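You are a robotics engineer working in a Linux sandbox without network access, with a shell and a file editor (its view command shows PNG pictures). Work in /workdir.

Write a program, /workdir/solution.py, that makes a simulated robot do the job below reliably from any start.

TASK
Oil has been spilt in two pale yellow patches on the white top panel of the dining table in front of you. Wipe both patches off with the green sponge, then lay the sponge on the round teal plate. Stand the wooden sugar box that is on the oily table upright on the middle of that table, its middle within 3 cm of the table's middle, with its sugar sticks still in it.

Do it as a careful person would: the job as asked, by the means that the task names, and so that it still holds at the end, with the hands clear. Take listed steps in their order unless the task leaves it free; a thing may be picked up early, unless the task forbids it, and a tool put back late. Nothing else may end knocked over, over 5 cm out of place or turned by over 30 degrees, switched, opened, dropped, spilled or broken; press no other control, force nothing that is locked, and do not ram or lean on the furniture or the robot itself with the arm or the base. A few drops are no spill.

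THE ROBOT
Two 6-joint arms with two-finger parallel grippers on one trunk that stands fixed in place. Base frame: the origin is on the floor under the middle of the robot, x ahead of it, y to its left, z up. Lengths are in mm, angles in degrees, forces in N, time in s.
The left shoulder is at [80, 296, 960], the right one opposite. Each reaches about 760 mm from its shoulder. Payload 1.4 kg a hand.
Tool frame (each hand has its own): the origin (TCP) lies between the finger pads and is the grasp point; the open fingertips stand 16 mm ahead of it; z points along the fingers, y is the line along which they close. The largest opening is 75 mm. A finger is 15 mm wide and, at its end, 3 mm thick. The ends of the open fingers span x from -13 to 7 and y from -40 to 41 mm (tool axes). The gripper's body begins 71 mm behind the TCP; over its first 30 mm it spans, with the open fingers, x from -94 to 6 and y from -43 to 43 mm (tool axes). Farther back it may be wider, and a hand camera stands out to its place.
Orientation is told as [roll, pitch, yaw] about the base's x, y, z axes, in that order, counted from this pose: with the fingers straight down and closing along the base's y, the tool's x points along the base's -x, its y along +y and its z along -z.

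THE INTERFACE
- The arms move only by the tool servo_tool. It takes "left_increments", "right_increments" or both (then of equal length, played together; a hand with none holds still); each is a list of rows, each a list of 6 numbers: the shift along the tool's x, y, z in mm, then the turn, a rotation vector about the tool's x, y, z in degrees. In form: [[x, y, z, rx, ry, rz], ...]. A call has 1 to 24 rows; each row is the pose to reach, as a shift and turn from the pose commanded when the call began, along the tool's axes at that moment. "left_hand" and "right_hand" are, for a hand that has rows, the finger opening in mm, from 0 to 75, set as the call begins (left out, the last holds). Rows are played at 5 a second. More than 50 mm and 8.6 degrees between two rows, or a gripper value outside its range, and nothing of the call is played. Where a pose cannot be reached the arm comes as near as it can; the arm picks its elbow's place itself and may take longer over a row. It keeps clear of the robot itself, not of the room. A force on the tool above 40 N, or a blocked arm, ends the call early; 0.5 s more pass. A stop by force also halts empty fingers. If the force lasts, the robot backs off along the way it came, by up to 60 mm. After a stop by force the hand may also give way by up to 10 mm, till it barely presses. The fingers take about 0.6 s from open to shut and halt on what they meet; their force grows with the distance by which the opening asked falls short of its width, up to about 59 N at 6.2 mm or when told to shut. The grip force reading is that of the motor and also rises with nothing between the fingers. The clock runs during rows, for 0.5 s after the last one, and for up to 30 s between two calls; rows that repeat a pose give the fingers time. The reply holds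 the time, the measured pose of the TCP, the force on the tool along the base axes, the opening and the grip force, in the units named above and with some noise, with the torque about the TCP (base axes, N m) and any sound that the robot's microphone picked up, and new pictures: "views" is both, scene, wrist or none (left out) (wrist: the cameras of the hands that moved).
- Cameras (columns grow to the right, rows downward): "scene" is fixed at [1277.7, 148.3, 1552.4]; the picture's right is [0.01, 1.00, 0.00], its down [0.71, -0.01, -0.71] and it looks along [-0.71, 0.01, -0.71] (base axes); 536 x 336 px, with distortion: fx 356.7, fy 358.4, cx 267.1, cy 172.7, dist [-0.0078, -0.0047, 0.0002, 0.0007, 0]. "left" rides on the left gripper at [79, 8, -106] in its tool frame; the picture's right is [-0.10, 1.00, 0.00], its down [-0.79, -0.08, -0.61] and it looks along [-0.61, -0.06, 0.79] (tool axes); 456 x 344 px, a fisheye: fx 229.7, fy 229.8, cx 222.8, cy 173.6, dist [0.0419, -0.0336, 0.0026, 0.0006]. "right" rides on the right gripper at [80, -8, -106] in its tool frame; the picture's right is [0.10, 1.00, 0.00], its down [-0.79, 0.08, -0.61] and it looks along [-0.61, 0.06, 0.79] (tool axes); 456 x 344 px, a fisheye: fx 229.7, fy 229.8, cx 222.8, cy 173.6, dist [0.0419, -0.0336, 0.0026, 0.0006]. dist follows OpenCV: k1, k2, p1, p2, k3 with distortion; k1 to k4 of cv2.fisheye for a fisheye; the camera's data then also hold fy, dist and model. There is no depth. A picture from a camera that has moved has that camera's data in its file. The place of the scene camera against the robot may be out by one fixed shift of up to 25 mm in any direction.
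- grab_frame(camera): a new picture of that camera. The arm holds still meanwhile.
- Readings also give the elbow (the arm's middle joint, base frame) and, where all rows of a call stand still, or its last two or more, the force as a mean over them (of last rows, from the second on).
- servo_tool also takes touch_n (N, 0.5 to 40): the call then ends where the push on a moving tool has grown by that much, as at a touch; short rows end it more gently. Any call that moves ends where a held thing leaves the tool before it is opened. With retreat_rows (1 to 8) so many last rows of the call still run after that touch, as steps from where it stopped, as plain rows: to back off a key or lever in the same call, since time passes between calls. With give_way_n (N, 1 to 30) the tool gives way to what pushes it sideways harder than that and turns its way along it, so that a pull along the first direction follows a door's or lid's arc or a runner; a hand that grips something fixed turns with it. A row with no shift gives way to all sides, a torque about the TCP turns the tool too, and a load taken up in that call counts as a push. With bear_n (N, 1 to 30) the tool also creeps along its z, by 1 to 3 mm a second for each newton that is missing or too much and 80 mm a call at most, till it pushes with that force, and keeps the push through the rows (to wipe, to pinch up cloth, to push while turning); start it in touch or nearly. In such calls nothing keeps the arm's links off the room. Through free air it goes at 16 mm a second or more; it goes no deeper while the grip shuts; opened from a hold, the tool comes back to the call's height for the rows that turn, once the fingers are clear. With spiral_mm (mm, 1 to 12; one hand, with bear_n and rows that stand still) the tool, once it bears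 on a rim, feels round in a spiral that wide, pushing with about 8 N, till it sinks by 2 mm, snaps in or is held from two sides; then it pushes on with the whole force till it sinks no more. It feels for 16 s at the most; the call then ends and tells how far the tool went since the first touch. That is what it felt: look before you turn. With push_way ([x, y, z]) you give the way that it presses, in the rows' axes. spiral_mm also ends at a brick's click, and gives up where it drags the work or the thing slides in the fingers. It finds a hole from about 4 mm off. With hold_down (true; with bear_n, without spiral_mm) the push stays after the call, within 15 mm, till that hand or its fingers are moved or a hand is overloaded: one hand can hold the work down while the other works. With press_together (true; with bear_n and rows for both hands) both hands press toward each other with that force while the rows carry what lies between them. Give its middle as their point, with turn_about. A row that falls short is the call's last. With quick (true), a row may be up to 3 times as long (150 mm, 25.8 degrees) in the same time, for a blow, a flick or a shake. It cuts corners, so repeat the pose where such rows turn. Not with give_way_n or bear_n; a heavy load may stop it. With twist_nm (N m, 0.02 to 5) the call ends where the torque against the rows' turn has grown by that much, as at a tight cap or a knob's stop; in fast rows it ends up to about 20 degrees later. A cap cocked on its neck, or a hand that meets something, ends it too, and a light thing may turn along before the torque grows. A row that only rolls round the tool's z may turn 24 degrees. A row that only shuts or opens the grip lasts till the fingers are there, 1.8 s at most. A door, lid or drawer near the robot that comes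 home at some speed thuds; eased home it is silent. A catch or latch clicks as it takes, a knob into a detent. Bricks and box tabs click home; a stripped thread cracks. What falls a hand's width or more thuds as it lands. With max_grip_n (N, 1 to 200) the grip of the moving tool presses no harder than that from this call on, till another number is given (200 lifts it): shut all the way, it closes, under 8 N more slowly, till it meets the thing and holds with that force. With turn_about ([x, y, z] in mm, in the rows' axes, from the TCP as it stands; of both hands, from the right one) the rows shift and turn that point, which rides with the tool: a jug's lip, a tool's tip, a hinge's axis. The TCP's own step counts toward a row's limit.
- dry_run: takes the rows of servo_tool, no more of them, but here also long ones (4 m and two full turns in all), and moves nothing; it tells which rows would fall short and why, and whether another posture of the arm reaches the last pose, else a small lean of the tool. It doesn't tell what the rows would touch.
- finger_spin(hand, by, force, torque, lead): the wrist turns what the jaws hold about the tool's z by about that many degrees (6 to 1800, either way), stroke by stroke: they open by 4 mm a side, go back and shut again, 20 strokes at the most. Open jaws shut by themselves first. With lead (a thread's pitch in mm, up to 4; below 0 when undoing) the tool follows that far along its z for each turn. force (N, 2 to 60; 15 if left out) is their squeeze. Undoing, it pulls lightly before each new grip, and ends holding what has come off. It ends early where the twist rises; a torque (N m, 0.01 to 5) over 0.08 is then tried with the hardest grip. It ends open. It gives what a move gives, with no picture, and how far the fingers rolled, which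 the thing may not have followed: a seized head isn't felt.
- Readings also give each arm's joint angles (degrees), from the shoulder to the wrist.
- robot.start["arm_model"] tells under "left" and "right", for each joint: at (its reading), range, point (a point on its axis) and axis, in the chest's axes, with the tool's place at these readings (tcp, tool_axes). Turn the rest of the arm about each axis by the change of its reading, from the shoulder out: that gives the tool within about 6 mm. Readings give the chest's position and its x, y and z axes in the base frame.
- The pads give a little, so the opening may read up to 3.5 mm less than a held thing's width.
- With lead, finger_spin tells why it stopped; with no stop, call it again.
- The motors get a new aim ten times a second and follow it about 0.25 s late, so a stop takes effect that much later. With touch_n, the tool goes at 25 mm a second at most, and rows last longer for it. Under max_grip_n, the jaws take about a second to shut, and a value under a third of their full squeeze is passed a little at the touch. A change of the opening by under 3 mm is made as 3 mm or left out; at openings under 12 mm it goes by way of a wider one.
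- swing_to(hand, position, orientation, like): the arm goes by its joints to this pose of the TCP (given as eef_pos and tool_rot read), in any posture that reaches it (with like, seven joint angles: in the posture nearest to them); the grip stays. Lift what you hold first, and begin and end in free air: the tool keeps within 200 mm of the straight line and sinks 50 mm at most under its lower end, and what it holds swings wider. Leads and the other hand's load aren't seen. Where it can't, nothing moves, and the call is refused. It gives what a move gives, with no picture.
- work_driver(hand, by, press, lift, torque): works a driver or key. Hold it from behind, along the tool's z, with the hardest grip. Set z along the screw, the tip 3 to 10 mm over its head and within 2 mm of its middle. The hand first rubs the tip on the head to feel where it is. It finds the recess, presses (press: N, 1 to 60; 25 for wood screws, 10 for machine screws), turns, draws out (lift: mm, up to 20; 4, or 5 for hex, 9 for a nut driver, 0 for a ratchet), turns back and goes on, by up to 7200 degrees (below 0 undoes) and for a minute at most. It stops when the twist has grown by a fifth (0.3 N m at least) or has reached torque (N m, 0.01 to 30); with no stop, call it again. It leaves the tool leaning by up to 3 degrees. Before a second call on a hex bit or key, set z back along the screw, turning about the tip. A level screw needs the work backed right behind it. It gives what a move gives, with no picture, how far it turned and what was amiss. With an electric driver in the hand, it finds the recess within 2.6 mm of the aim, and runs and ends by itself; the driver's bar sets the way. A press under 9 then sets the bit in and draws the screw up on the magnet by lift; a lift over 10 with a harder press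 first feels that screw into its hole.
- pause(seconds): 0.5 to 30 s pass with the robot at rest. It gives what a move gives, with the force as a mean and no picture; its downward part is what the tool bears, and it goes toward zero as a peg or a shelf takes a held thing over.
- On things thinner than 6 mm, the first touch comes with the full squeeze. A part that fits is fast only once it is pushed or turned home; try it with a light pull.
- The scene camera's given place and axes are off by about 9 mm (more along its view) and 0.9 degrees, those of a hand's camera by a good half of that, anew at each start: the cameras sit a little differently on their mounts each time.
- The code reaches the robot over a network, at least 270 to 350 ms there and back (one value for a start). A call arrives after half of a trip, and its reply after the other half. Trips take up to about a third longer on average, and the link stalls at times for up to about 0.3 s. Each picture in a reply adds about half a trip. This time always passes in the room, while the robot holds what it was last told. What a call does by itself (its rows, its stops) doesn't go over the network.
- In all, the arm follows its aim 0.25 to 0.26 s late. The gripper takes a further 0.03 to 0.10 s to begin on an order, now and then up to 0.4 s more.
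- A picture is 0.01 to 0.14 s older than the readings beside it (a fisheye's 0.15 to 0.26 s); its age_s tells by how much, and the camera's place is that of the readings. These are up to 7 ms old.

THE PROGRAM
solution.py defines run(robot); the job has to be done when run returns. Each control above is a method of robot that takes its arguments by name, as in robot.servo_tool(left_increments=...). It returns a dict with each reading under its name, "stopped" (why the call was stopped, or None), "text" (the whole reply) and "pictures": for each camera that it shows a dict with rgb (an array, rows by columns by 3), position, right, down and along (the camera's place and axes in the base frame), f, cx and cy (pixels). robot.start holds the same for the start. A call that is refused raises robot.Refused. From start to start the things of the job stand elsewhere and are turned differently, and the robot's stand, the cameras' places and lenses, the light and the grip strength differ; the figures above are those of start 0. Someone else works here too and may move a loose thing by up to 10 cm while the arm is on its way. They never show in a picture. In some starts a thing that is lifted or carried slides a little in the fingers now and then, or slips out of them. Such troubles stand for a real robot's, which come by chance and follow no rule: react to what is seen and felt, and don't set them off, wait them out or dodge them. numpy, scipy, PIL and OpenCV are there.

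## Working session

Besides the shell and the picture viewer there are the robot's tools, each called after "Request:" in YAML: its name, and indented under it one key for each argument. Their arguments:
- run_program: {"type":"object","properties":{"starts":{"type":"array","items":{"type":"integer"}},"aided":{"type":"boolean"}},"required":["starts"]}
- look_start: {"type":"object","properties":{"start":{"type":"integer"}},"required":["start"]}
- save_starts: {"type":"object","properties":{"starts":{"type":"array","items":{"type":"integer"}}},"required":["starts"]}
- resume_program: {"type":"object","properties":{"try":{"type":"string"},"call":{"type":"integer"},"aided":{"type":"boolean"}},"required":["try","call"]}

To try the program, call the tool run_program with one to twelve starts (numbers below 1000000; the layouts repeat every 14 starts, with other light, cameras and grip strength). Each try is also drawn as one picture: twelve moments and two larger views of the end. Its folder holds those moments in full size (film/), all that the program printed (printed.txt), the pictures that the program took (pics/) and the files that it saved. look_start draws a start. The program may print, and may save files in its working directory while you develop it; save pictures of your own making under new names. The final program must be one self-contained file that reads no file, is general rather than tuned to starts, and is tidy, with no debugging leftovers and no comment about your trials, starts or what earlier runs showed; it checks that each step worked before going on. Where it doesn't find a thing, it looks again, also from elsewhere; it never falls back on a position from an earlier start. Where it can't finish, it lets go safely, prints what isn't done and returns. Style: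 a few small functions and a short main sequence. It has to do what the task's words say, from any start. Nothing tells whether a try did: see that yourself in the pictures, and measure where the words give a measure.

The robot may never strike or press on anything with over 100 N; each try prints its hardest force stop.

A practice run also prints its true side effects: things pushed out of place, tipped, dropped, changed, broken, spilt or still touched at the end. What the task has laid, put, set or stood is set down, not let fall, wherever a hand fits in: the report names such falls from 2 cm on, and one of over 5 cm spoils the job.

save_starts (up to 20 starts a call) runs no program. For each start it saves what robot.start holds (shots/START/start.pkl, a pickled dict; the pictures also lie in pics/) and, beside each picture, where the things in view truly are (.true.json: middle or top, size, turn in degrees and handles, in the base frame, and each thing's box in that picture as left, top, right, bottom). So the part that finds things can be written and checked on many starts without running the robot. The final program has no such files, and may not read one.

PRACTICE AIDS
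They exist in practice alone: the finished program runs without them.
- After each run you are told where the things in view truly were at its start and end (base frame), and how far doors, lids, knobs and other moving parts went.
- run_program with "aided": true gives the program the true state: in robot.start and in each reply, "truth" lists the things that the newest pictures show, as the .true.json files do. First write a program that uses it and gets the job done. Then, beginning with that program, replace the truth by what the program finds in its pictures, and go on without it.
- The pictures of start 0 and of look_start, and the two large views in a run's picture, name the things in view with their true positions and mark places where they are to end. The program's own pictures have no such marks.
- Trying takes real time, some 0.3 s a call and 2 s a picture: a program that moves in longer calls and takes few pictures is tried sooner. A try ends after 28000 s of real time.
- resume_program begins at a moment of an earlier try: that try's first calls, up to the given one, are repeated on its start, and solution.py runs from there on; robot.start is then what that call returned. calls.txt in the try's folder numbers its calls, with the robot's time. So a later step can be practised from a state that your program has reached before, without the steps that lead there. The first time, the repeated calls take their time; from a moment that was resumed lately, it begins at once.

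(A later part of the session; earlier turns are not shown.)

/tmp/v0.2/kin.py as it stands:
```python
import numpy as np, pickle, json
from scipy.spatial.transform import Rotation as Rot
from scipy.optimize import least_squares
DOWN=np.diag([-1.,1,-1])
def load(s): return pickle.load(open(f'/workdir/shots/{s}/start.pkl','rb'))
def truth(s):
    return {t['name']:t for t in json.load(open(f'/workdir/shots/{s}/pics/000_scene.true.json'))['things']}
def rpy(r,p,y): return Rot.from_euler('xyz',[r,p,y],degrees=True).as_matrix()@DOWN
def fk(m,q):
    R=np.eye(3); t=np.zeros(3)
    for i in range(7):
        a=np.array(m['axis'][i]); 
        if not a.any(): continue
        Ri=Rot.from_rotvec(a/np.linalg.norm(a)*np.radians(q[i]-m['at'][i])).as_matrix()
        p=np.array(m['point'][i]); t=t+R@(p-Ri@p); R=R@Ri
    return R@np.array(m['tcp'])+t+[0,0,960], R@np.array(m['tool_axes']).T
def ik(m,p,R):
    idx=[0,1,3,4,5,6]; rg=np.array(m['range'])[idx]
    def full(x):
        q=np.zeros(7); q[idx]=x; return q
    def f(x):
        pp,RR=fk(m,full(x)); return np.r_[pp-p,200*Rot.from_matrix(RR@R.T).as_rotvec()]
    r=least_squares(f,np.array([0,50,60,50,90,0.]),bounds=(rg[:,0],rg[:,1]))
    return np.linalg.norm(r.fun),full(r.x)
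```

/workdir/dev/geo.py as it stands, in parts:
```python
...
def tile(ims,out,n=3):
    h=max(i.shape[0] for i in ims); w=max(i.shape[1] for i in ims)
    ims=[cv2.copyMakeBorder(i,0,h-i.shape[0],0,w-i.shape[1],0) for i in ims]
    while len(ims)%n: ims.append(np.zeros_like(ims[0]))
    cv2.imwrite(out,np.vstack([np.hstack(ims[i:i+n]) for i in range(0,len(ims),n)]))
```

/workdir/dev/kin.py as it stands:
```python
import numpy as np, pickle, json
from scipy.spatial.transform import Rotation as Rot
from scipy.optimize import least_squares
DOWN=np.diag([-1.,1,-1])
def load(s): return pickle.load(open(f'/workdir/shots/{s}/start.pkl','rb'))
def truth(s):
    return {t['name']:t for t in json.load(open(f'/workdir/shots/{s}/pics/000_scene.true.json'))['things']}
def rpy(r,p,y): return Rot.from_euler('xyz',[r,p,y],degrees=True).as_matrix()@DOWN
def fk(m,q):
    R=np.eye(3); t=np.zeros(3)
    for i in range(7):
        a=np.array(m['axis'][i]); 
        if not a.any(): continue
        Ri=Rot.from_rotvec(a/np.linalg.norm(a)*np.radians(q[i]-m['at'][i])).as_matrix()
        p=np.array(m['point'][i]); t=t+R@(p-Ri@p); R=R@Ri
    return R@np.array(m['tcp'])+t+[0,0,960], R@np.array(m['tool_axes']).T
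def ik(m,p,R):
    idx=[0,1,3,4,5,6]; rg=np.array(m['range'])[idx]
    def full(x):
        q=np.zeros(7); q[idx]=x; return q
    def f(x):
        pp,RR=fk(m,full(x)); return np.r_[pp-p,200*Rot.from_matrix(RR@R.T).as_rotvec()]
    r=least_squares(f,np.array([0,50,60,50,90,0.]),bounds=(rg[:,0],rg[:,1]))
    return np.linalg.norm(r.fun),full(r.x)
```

```bash
cd /workdir; for d in runs/042_*; do echo "$d: $(cat $d/printed.txt | head -5)"; done; ls runs/042_start400 runs/042_start400/film; ls runs/042_start400/pics | head -80; cat dev/ends.py; cat dev/resid.py
```

```text
runs/042_start400: 
runs/042_start401: 
runs/042_start402: 
runs/042_start403: 
runs/042_start404: 
runs/042_start405: 
runs/042_start406: 
runs/042_start407: 
runs/042_start408: 
runs/042_start409: 
runs/042_start410: 
runs/042_start411: 
runs/042_start400:
calls.txt
film
film.png
pics
printed.txt
solution.py

runs/042_start400/film:
00_0s.png
01_3s.png
02_16s.png
03_36s.png
04_59s.png
05_79s.png
06_97s.png
07_121s.png
08_141s.png
09_153s.png
10_185s.png
11_193s.png
000_left.json
000_left.png
000_right.json
000_right.png
000_scene.json
000_scene.png
001_scene.json
001_scene.png
002_scene.json
002_scene.png
003_scene.json
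003_scene.png
004_scene.json
004_scene.png
005_scene.json
005_scene.png
009_right.json
009_right.png
009_scene.json
009_scene.png
012_right.json
012_right.png
012_scene.json
012_scene.png
021_scene.json
021_scene.png
049_scene.json
049_scene.png
078_left.json
078_left.png
078_scene.json
078_scene.png
080_scene.json
080_scene.png
086_scene.json
086_scene.png
092_right.json
092_right.png
092_scene.json
092_scene.png
095_scene.json
095_scene.png
096_scene.json
096_scene.png
097_scene.json
097_scene.png
099_left.json
099_left.png
099_scene.json
099_scene.png
103_left.json
103_left.png
103_scene.json
103_scene.png
126_left.json
126_left.png
126_scene.json
126_scene.png
129_scene.json
129_scene.png
130_scene.json
130_scene.png
131_scene.json
131_scene.png
from geo import *
import sys,glob
ims=[]
for r in sys.argv[1:]:
    f=sorted(glob.glob(r+'/pics/*_scene.png'))[-1]; im=cv2.imread(f); im=cv2.resize(im[80:,40:500],None,fx=1.4,fy=1.4,interpolation=cv2.INTER_CUBIC)
    cv2.putText(im,r.split('/')[-1],(5,20),0,0.7,(0,0,255),2); ims.append(im)
tile(ims,'/workdir/dev/z.png',3)
from rv import *
import sys,re
ims=[]
for run in sys.argv[1:]:
    run=run.rstrip('/').split('/')[-1]; L=log(run); tb=table_of(run)
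    txt=open(f'/workdir/runs/{run}/printed.txt').read()
    i=int(re.findall(r'\[(\d+)\] scene',txt[:txt.index('## oil_gone -> True')])[-1])
    v=wrist(L,i,tb); side=[c for c in L[i][2]['pictures'] if c!='scene'][0]
    r,g,b=v.against_top(); X,Y=np.meshgrid(np.arange(-230,80,1.),np.arange(-200,30,1.),indexing='ij')
    uv=project(L[i][2]['pictures'][side],np.dstack([X+tb[0],Y+tb[1],X*0+750]),v.axes,v.eye).astype(np.float32)
    y=np.clip(128+(g-b)*1200,0,255).astype(np.uint8)
    a=cv2.remap(v.raw,uv[...,0],uv[...,1],cv2.INTER_CUBIC); c=cv2.cvtColor(cv2.remap(y,uv[...,0],uv[...,1],cv2.INTER_LINEAR),cv2.COLOR_GRAY2BGR)
    for im in (a,c):
        for p in ((-160,-62),(-8,-110)): cv2.circle(im,(p[1]+200,p[0]+230),45,(0,0,255),1)
    cv2.putText(a,run,(5,20),0,0.6,(0,0,255),2); ims.append(np.hstack([a,c]))
tile(ims,'/workdir/dev/z.png',4)
```

View /workdir/runs/042_start403/film.png

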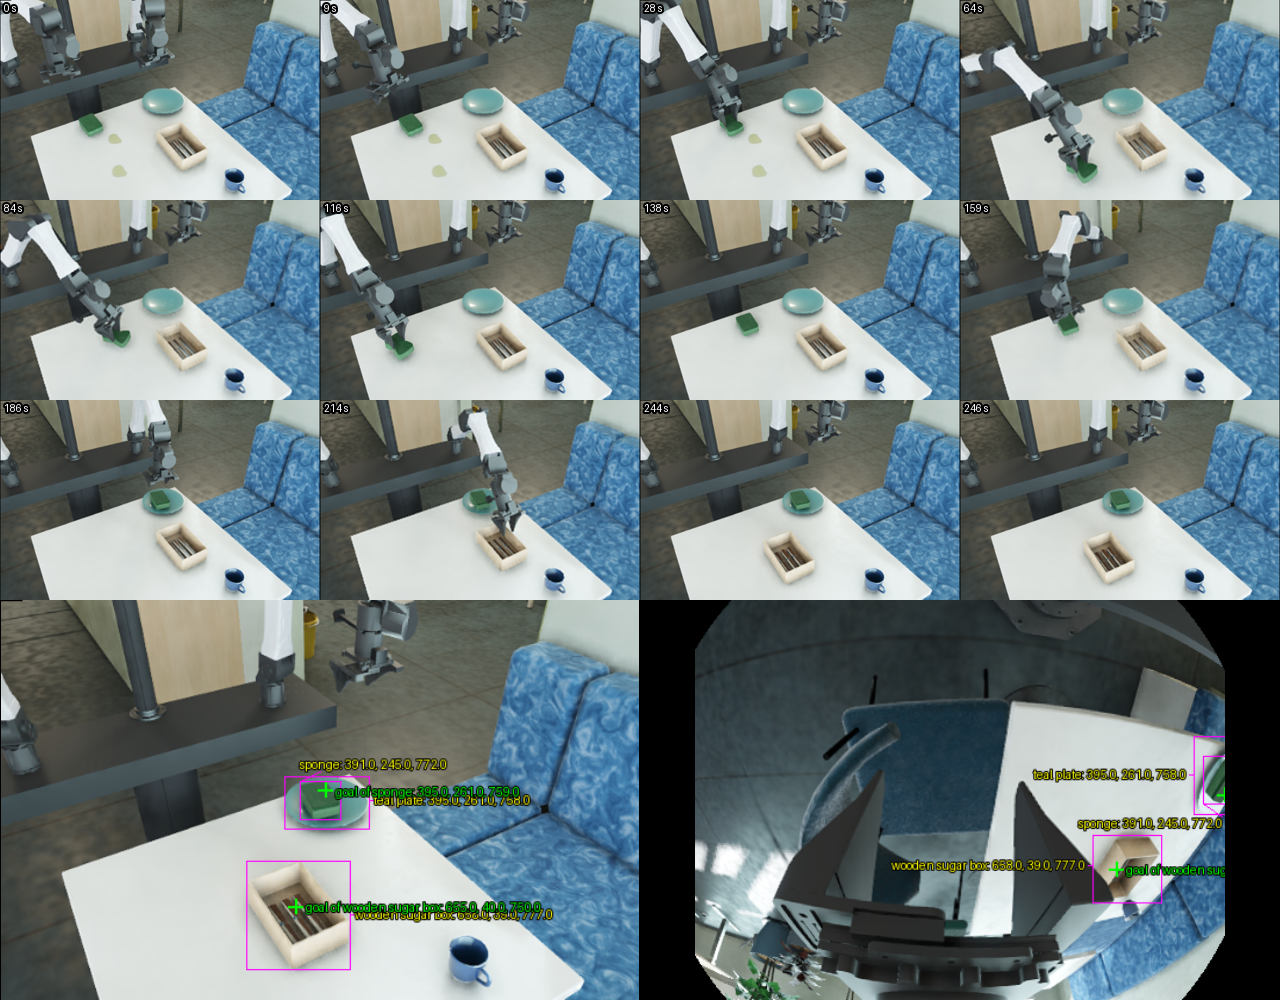

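```bash
cd /workdir/dev; export OMP_NUM_THREADS=1 OPENBLAS_NUM_THREADS=1; python ends.py ../runs/042_*; cp z.png z_ends042.png; cat rv.py | head -60; cat ../runs/042_start400/pics/078_left.json; head -20 ../runs/042_start400/calls.txt | cut -c1-200
```

```text
from geo import *
import prog
COL={'sponge':(0,255,0),'plate':(255,255,0),'box':(0,128,255),'mug':(255,0,0),'oil':(0,255,255)}
def log(run): return pickle.load(open(f'/workdir/runs/{run}/log.pkl','rb'))
def table_of(run):
    s=int(run.split('start')[1])%14; return np.r_[truth(s)['first dining table']['top'],0]
def wrist(L,i,table):
    n,k,r=L[i]; side=[c for c in r['pictures'] if c!='scene'][0]
    t=np.array(r[side+'_eef_pos']); R=rpy(*r[side+'_tool_rot']); ms=[]
    for n2,k2,r2 in L[:i+1]:
        if side in r2.get('pictures',{}) and r2.get(side+'_finger_gap',0)>74 and n2!='start':
            m=prog.View(r2['pictures'][side]).mount_error(np.array(r2[side+'_eef_pos']),rpy(*r2[side+'_tool_rot']))
            if m is not None: ms.append(m); break
    v=prog.View(r['pictures'][side]); v.eye=v.eye+R@np.median(ms or [np.zeros(3)],axis=0); v.lever,v.doubt=t-v.eye,(4,2.5,2.5)
    for b in prog.gripper_parts(r[side+'_finger_gap']): v.hidden|=v.covered_by(b@R.T+t)
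    v.classify(table); v.raw=r['pictures'][side]['rgb'][:,:,::-1].copy(); return v
def show(v,things={},masks=True):
    im=v.rgb[:,:,::-1].clip(0,255).astype(np.uint8).copy()
    if masks:
        for k,c in COL.items():
            if k in v.masks: m=v.masks[k]&~v.hidden; im[m]=(im[m]*.4+np.array(c)*.6).astype(np.uint8)
    for k,p in things.items():
        if p is None: continue
        m=v.covered_by(prog.corners(k,p)); im[m&~prog.morph(m,cv2.MORPH_ERODE,3)]=(0,0,255)
    m=v.hidden; im[m&~prog.morph(m,cv2.MORPH_ERODE,3)]=(255,0,255)
    return im
{"position": [361.4, 118.4, 1054.0], "right": [0.6267, 0.7792, 0.0084], "down": [0.5127, -0.4206, 0.7485], "along": [0.5868, -0.4648, -0.6631], "f": 229.7, "cx": 222.8, "cy": 173.6, "fy": 229.8, "dist": [0.0419, -0.0336, 0.0026, 0.0006], "model": "fisheye", "age_s": 0.175}1 0.3 s grab_frame
2 1.2 s grab_frame
3 2.1 s grab_frame
4 2.9 s grab_frame
5 3.8 s grab_frame
6 6.3 s servo_tool
7 9.3 s servo_tool
8 10.3 s servo_tool
9 13.5 s servo_tool
10 14.5 s servo_tool
11 15.5 s servo_tool
12 18.0 s servo_tool
13 19.2 s servo_tool
14 20.9 s servo_tool
15 21.9 s servo_tool
16 23.3 s servo_tool
17 28.7 s servo_tool
18 29.0 s grab_frame
19 32.0 s servo_tool
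20 33.2 s servo_tool
```

View /workdir/dev/z_ends042.png

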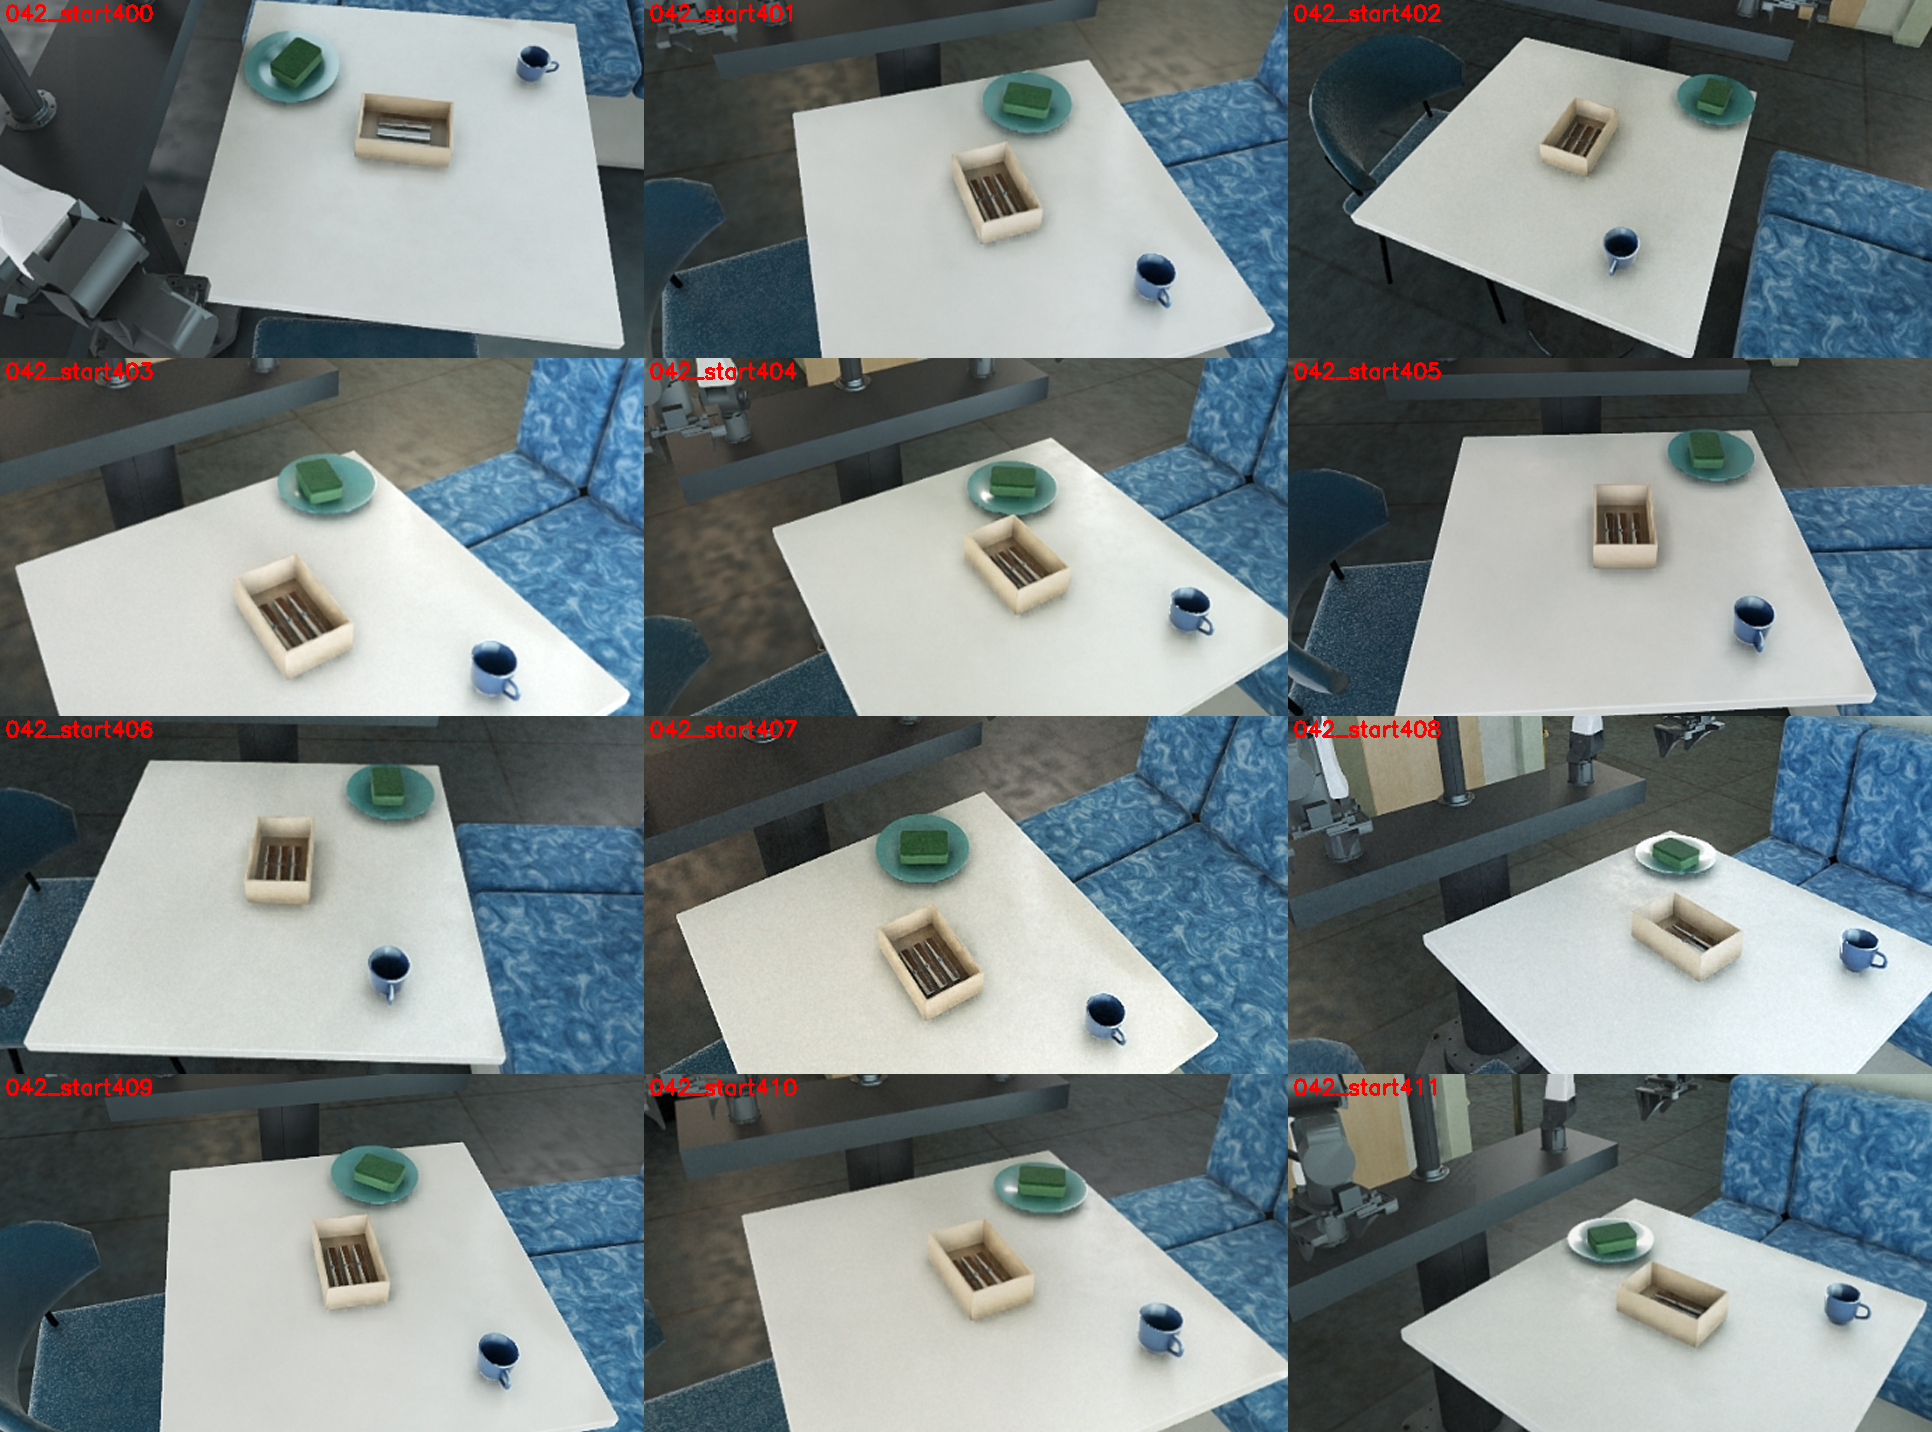

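```bash
cd /workdir/dev; cat > lasthand.py <<'E'
from geo import *
import sys,glob
ims=[]
for r in sys.argv[1:]:
    f=sorted(glob.glob(r+'/pics/*_left.png'))[-1]; im=cv2.imread(f)
    cv2.putText(im,r.split('/')[-1],(5,20),0,0.6,(0,0,255),2); ims.append(im)
tile(ims,'/workdir/dev/z.png',4)
E
export OMP_NUM_THREADS=1 OPENBLAS_NUM_THREADS=1; python lasthand.py ../runs/042_*; cp z.png z_hand042.png
```

```text
(no output)
```

View /workdir/dev/z_hand042.png

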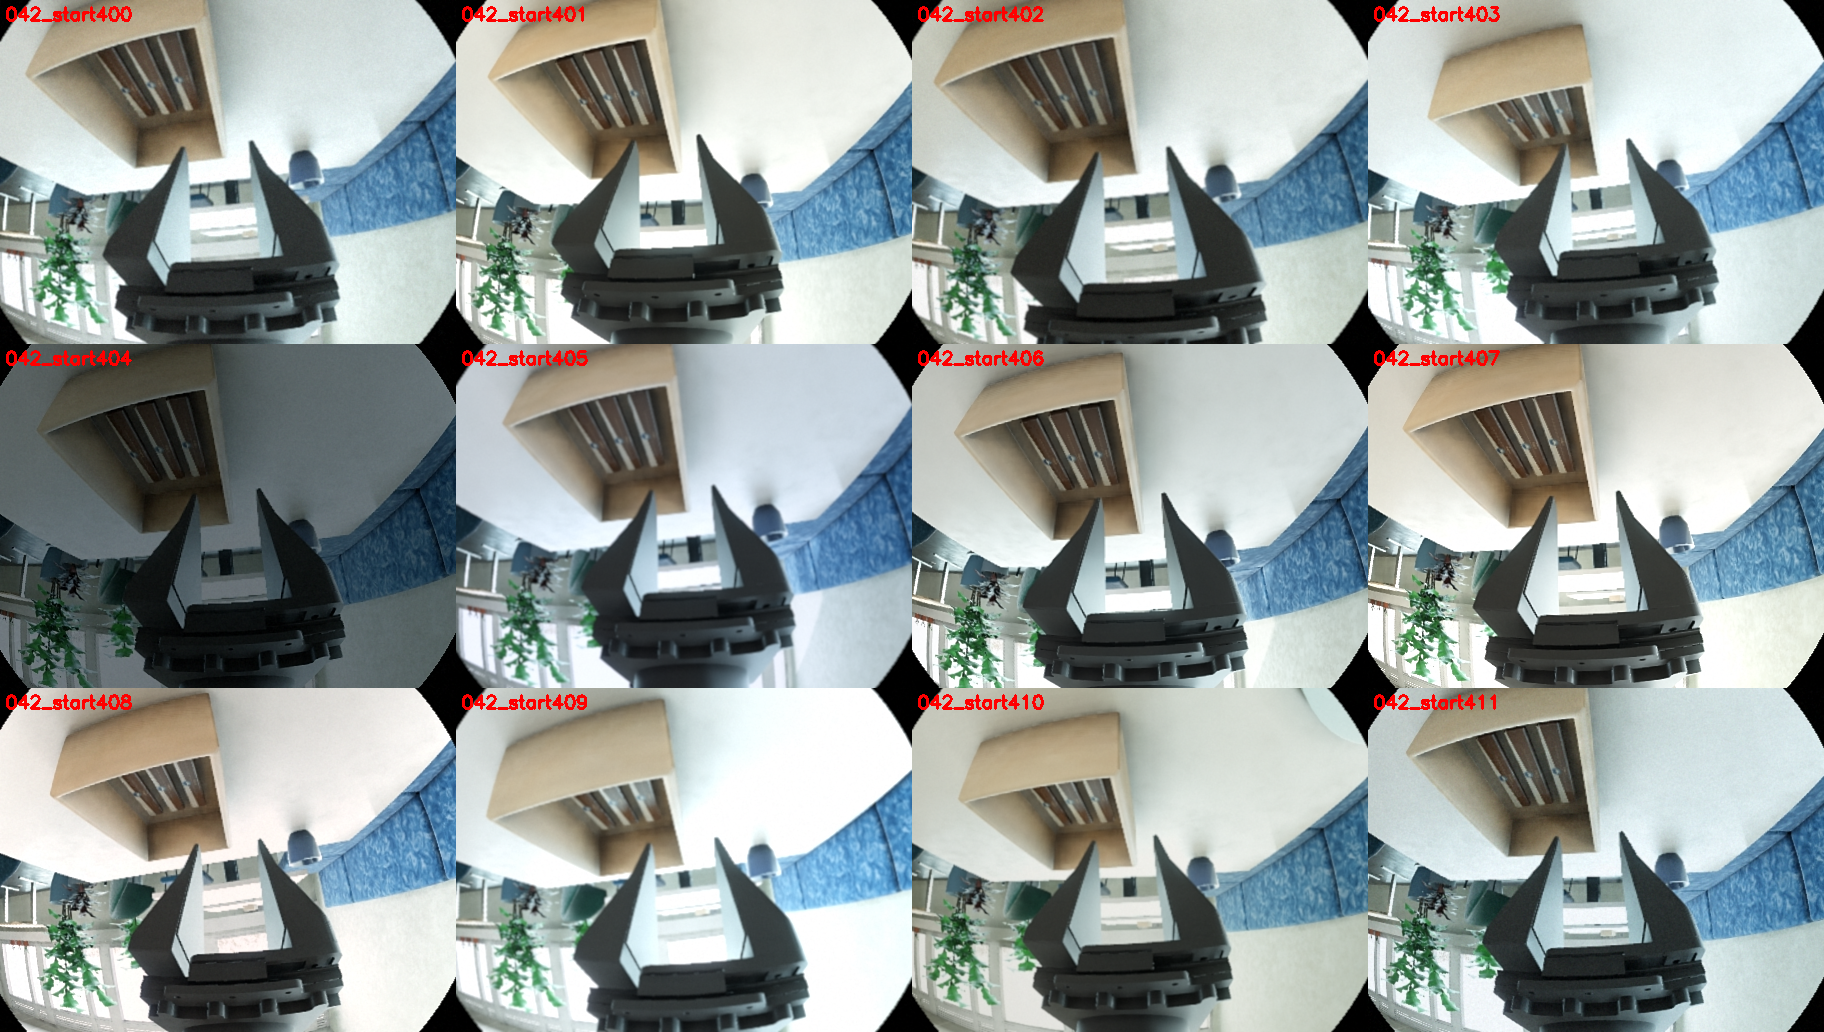

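Request:
run_program:
  starts: [412,413,414,415,416,417,418,419,420,421,422,423]

```text
start 412: the program ran to its end; ended at 182 s after 102 calls; force stops 0; side effects: none; picture: runs/043_start412/film.png
truly, at the start (base frame, mm): sponge middle [400.0, -200.0, 766.0]; teal plate middle [313.0, 165.0, 758.0], turned 66.0 degrees; wooden sugar box middle [537.0, 142.0, 777.0], turned 0.0 degrees; first dining table top [555.0, -10.0, 750.0], turned 0.0 degrees; sugar stick middle [537.0, 117.0, 759.0], turned 0.0 degrees; sugar stick middle [537.0, 142.0, 759.0], turned 0.0 degrees; sugar stick middle [537.0, 167.0, 759.0], turned 0.0 degrees
truly, at the end (base frame, mm): sponge middle [309.0, 151.0, 772.0]; teal plate middle [313.0, 165.0, 758.0], turned 66.0 degrees; wooden sugar box middle [556.0, -8.0, 777.0], turned -6.0 degrees; first dining table top [555.0, -10.0, 750.0], turned 0.0 degrees

start 413: the program ran to its end; ended at 196 s after 116 calls; force stops 0; side effects: none; picture: runs/043_start413/film.png
truly, at the start (base frame, mm): sponge middle [400.0, -150.0, 766.0]; teal plate middle [358.0, 162.0, 758.0], turned 86.0 degrees; wooden sugar box middle [659.0, 166.0, 777.0], turned 0.0 degrees; first dining table top [555.0, 40.0, 750.0], turned 0.0 degrees; sugar stick middle [659.0, 141.0, 759.0], turned 0.0 degrees; sugar stick middle [659.0, 166.0, 759.0], turned 0.0 degrees; sugar stick middle [659.0, 191.0, 759.0], turned 0.0 degrees
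truly, at the end (base frame, mm): sponge middle [358.0, 163.0, 772.0]; teal plate middle [358.0, 162.0, 758.0], turned 86.0 degrees; wooden sugar box middle [551.0, 38.0, 777.0], turned 0.0 degrees; first dining table top [555.0, 40.0, 750.0], turned 0.0 degrees

start 414: the program ran to its end; ended at 195 s after 112 calls; force stops 0; side effects: none; picture: runs/043_start414/film.png
truly, at the start (base frame, mm): sponge middle [450.0, -100.0, 766.0]; teal plate middle [371.0, 236.0, 758.0], turned 155.0 degrees; wooden sugar box middle [661.0, 245.0, 777.0], turned 0.0 degrees; first dining table top [605.0, 90.0, 750.0], turned 0.0 degrees; sugar stick middle [661.0, 245.0, 759.0], turned 0.0 degrees; sugar stick middle [661.0, 270.0, 759.0], turned 0.0 degrees; sugar stick middle [661.0, 220.0, 759.0], turned 0.0 degrees
truly, at the end (base frame, mm): sponge middle [372.0, 234.0, 772.0]; teal plate middle [371.0, 236.0, 758.0], turned 155.0 degrees; wooden sugar box middle [602.0, 92.0, 777.0], turned -1.0 degrees; first dining table top [605.0, 90.0, 750.0], turned 0.0 degrees

start 415: the program ran to its end; ended at 198 s after 111 calls; force stops 0; side effects: none; picture: runs/043_start415/film.png
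truly, at the start (base frame, mm): sponge middle [450.0, -150.0, 766.0]; teal plate middle [374.0, 184.0, 758.0], turned -111.0 degrees; wooden sugar box middle [618.0, 128.0, 777.0], turned 0.0 degrees; first dining table top [605.0, 40.0, 750.0], turned 0.0 degrees; sugar stick middle [618.0, 128.0, 759.0], turned 0.0 degrees; sugar stick middle [618.0, 103.0, 759.0], turned 0.0 degrees; sugar stick middle [618.0, 153.0, 759.0], turned 0.0 degrees
truly, at the end (base frame, mm): sponge middle [379.0, 179.0, 772.0]; teal plate middle [374.0, 184.0, 758.0], turned -111.0 degrees; wooden sugar box middle [599.0, 43.0, 777.0], turned 2.0 degrees; first dining table top [605.0, 40.0, 750.0], turned 0.0 degrees

start 416: the program ran to its end; ended at 232 s after 137 calls; force stops 0; side effects: none; picture: runs/043_start416/film.png
truly, at the start (base frame, mm): sponge middle [450.0, -150.0, 766.0]; teal plate middle [345.0, 287.0, 758.0], turned -107.0 degrees; wooden sugar box middle [626.0, 212.0, 777.0], turned 0.0 degrees; first dining table top [605.0, 40.0, 750.0], turned 0.0 degrees; sugar stick middle [626.0, 187.0, 759.0], turned 0.0 degrees; sugar stick middle [626.0, 212.0, 759.0], turned 0.0 degrees; sugar stick middle [626.0, 237.0, 759.0], turned 0.0 degrees
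truly, at the end (base frame, mm): sponge middle [346.0, 287.0, 772.0]; teal plate middle [345.0, 287.0, 758.0], turned -107.0 degrees; wooden sugar box middle [607.0, 38.0, 777.0], turned 0.0 degrees; first dining table top [605.0, 40.0, 750.0], turned 0.0 degrees

start 417: the program ran to its end; ended at 250 s after 140 calls; force stops 0; side effects: none; picture: runs/043_start417/film.png
truly, at the start (base frame, mm): sponge middle [388.0, -77.0, 766.0]; teal plate middle [395.0, 261.0, 758.0], turned -14.0 degrees; wooden sugar box middle [674.0, 167.0, 777.0], turned 0.0 degrees; first dining table top [655.0, 40.0, 750.0], turned 0.0 degrees; sugar stick middle [674.0, 142.0, 759.0], turned 0.0 degrees; sugar stick middle [674.0, 167.0, 759.0], turned 0.0 degrees; sugar stick middle [674.0, 192.0, 759.0], turned 0.0 degrees
truly, at the end (base frame, mm): sponge middle [393.0, 249.0, 772.0]; teal plate middle [395.0, 261.0, 758.0], turned -14.0 degrees; wooden sugar box middle [671.0, 48.0, 777.0], turned 0.0 degrees; first dining table top [655.0, 40.0, 750.0], turned 0.0 degrees

start 418: the program ran to its end; ended at 187 s after 110 calls; force stops 0; side effects: none; picture: runs/043_start418/film.png
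truly, at the start (base frame, mm): sponge middle [450.0, -150.0, 766.0]; teal plate middle [398.0, 176.0, 758.0], turned 92.0 degrees; wooden sugar box middle [640.0, 180.0, 777.0], turned 0.0 degrees; first dining table top [605.0, 40.0, 750.0], turned 0.0 degrees; sugar stick middle [640.0, 205.0, 759.0], turned 0.0 degrees; sugar stick middle [640.0, 180.0, 759.0], turned 0.0 degrees; sugar stick middle [640.0, 155.0, 759.0], turned 0.0 degrees
truly, at the end (base frame, mm): sponge middle [389.0, 180.0, 772.0]; teal plate middle [398.0, 176.0, 758.0], turned 92.0 degrees; wooden sugar box middle [606.0, 47.0, 777.0], turned 0.0 degrees; first dining table top [605.0, 40.0, 750.0], turned 0.0 degrees

start 419: the program ran to its end; ended at 236 s after 140 calls; force stops 0; side effects: none; picture: runs/043_start419/film.png
truly, at the start (base frame, mm): sponge middle [450.0, -100.0, 766.0]; teal plate middle [372.0, 305.0, 758.0], turned -157.0 degrees; wooden sugar box middle [660.0, 293.0, 777.0], turned 0.0 degrees; first dining table top [605.0, 90.0, 750.0], turned 0.0 degrees
truly, at the end (base frame, mm): sponge middle [363.0, 293.0, 772.0]; teal plate middle [372.0, 305.0, 758.0], turned -157.0 degrees; wooden sugar box middle [605.0, 94.0, 777.0], turned -2.0 degrees; first dining table top [605.0, 90.0, 750.0], turned 0.0 degrees

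start 420: the program ran to its end; ended at 236 s after 132 calls; force stops 0; side effects: none; picture: runs/043_start420/film.png
truly, at the start (base frame, mm): sponge middle [334.0, -64.0, 766.0]; teal plate middle [377.0, 308.0, 758.0], turned 15.0 degrees; wooden sugar box middle [615.0, 223.0, 777.0], turned 0.0 degrees; first dining table top [605.0, 90.0, 750.0], turned 0.0 degrees; sugar stick middle [615.0, 223.0, 759.0], turned 0.0 degrees; sugar stick middle [615.0, 248.0, 759.0], turned 0.0 degrees; sugar stick middle [615.0, 198.0, 759.0], turned 0.0 degrees
truly, at the end (base frame, mm): sponge middle [369.0, 302.0, 772.0]; teal plate middle [377.0, 308.0, 758.0], turned 15.0 degrees; wooden sugar box middle [598.0, 93.0, 777.0], turned -1.0 degrees; first dining table top [605.0, 90.0, 750.0], turned 0.0 degrees

start 421: the program ran to its end; ended at 195 s after 111 calls; force stops 0; side effects: none; picture: runs/043_start421/film.png
truly, at the start (base frame, mm): sponge middle [450.0, -150.0, 766.0]; teal plate middle [355.0, 168.0, 758.0], turned 19.0 degrees; wooden sugar box middle [606.0, 164.0, 777.0], turned 0.0 degrees; first dining table top [605.0, 40.0, 750.0], turned 0.0 degrees; sugar stick middle [606.0, 164.0, 759.0], turned 0.0 degrees; sugar stick middle [606.0, 139.0, 759.0], turned 0.0 degrees; sugar stick middle [606.0, 189.0, 759.0], turned 0.0 degrees
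truly, at the end (base frame, mm): sponge middle [355.0, 165.0, 772.0]; teal plate middle [355.0, 168.0, 758.0], turned 19.0 degrees; wooden sugar box middle [604.0, 45.0, 777.0], turned 0.0 degrees; first dining table top [605.0, 40.0, 750.0], turned 0.0 degrees

start 422: the program ran to its end; ended at 241 s after 140 calls; force stops 0; side effects: none; picture: runs/043_start422/film.png
truly, at the start (base frame, mm): sponge middle [459.0, -67.0, 766.0]; teal plate middle [375.0, 323.0, 758.0], turned 72.0 degrees; wooden sugar box middle [712.0, 183.0, 777.0], turned 0.0 degrees; first dining table top [605.0, 90.0, 750.0], turned 0.0 degrees
truly, at the end (base frame, mm): sponge middle [368.0, 314.0, 772.0]; teal plate middle [375.0, 323.0, 758.0], turned 72.0 degrees; wooden sugar box middle [612.0, 91.0, 777.0], turned -1.0 degrees; first dining table top [605.0, 90.0, 750.0], turned 0.0 degrees

start 423: the program ran to its end; ended at 197 s after 113 calls; force stops 0; side effects: none; picture: runs/043_start423/film.png
truly, at the start (base frame, mm): sponge middle [500.0, -150.0, 766.0]; teal plate middle [406.0, 141.0, 758.0], turned -93.0 degrees; wooden sugar box middle [679.0, 273.0, 777.0], turned 0.0 degrees; first dining table top [655.0, 40.0, 750.0], turned 0.0 degrees
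truly, at the end (base frame, mm): sponge middle [409.0, 149.0, 772.0]; teal plate middle [406.0, 141.0, 758.0], turned -94.0 degrees; wooden sugar box middle [650.0, 43.0, 777.0], turned 0.0 degrees; first dining table top [655.0, 40.0, 750.0], turned 0.0 degrees
```

```bash
cd /workdir/dev; export OMP_NUM_THREADS=1 OPENBLAS_NUM_THREADS=1; for d in ../runs/043_*; do echo "$d: $(cat $d/printed.txt | head -5)"; done; python ends.py ../runs/043_*; cp z.png z_ends043.png; python lasthand.py ../runs/043_*; cp z.png z_hand043.png
```

```text
../runs/043_start412: 
../runs/043_start413: 
../runs/043_start414: 
../runs/043_start415: 
../runs/043_start416: 
../runs/043_start417: 
../runs/043_start418: 
../runs/043_start419: 
../runs/043_start420: 
../runs/043_start421: 
../runs/043_start422: 
../runs/043_start423: 
```

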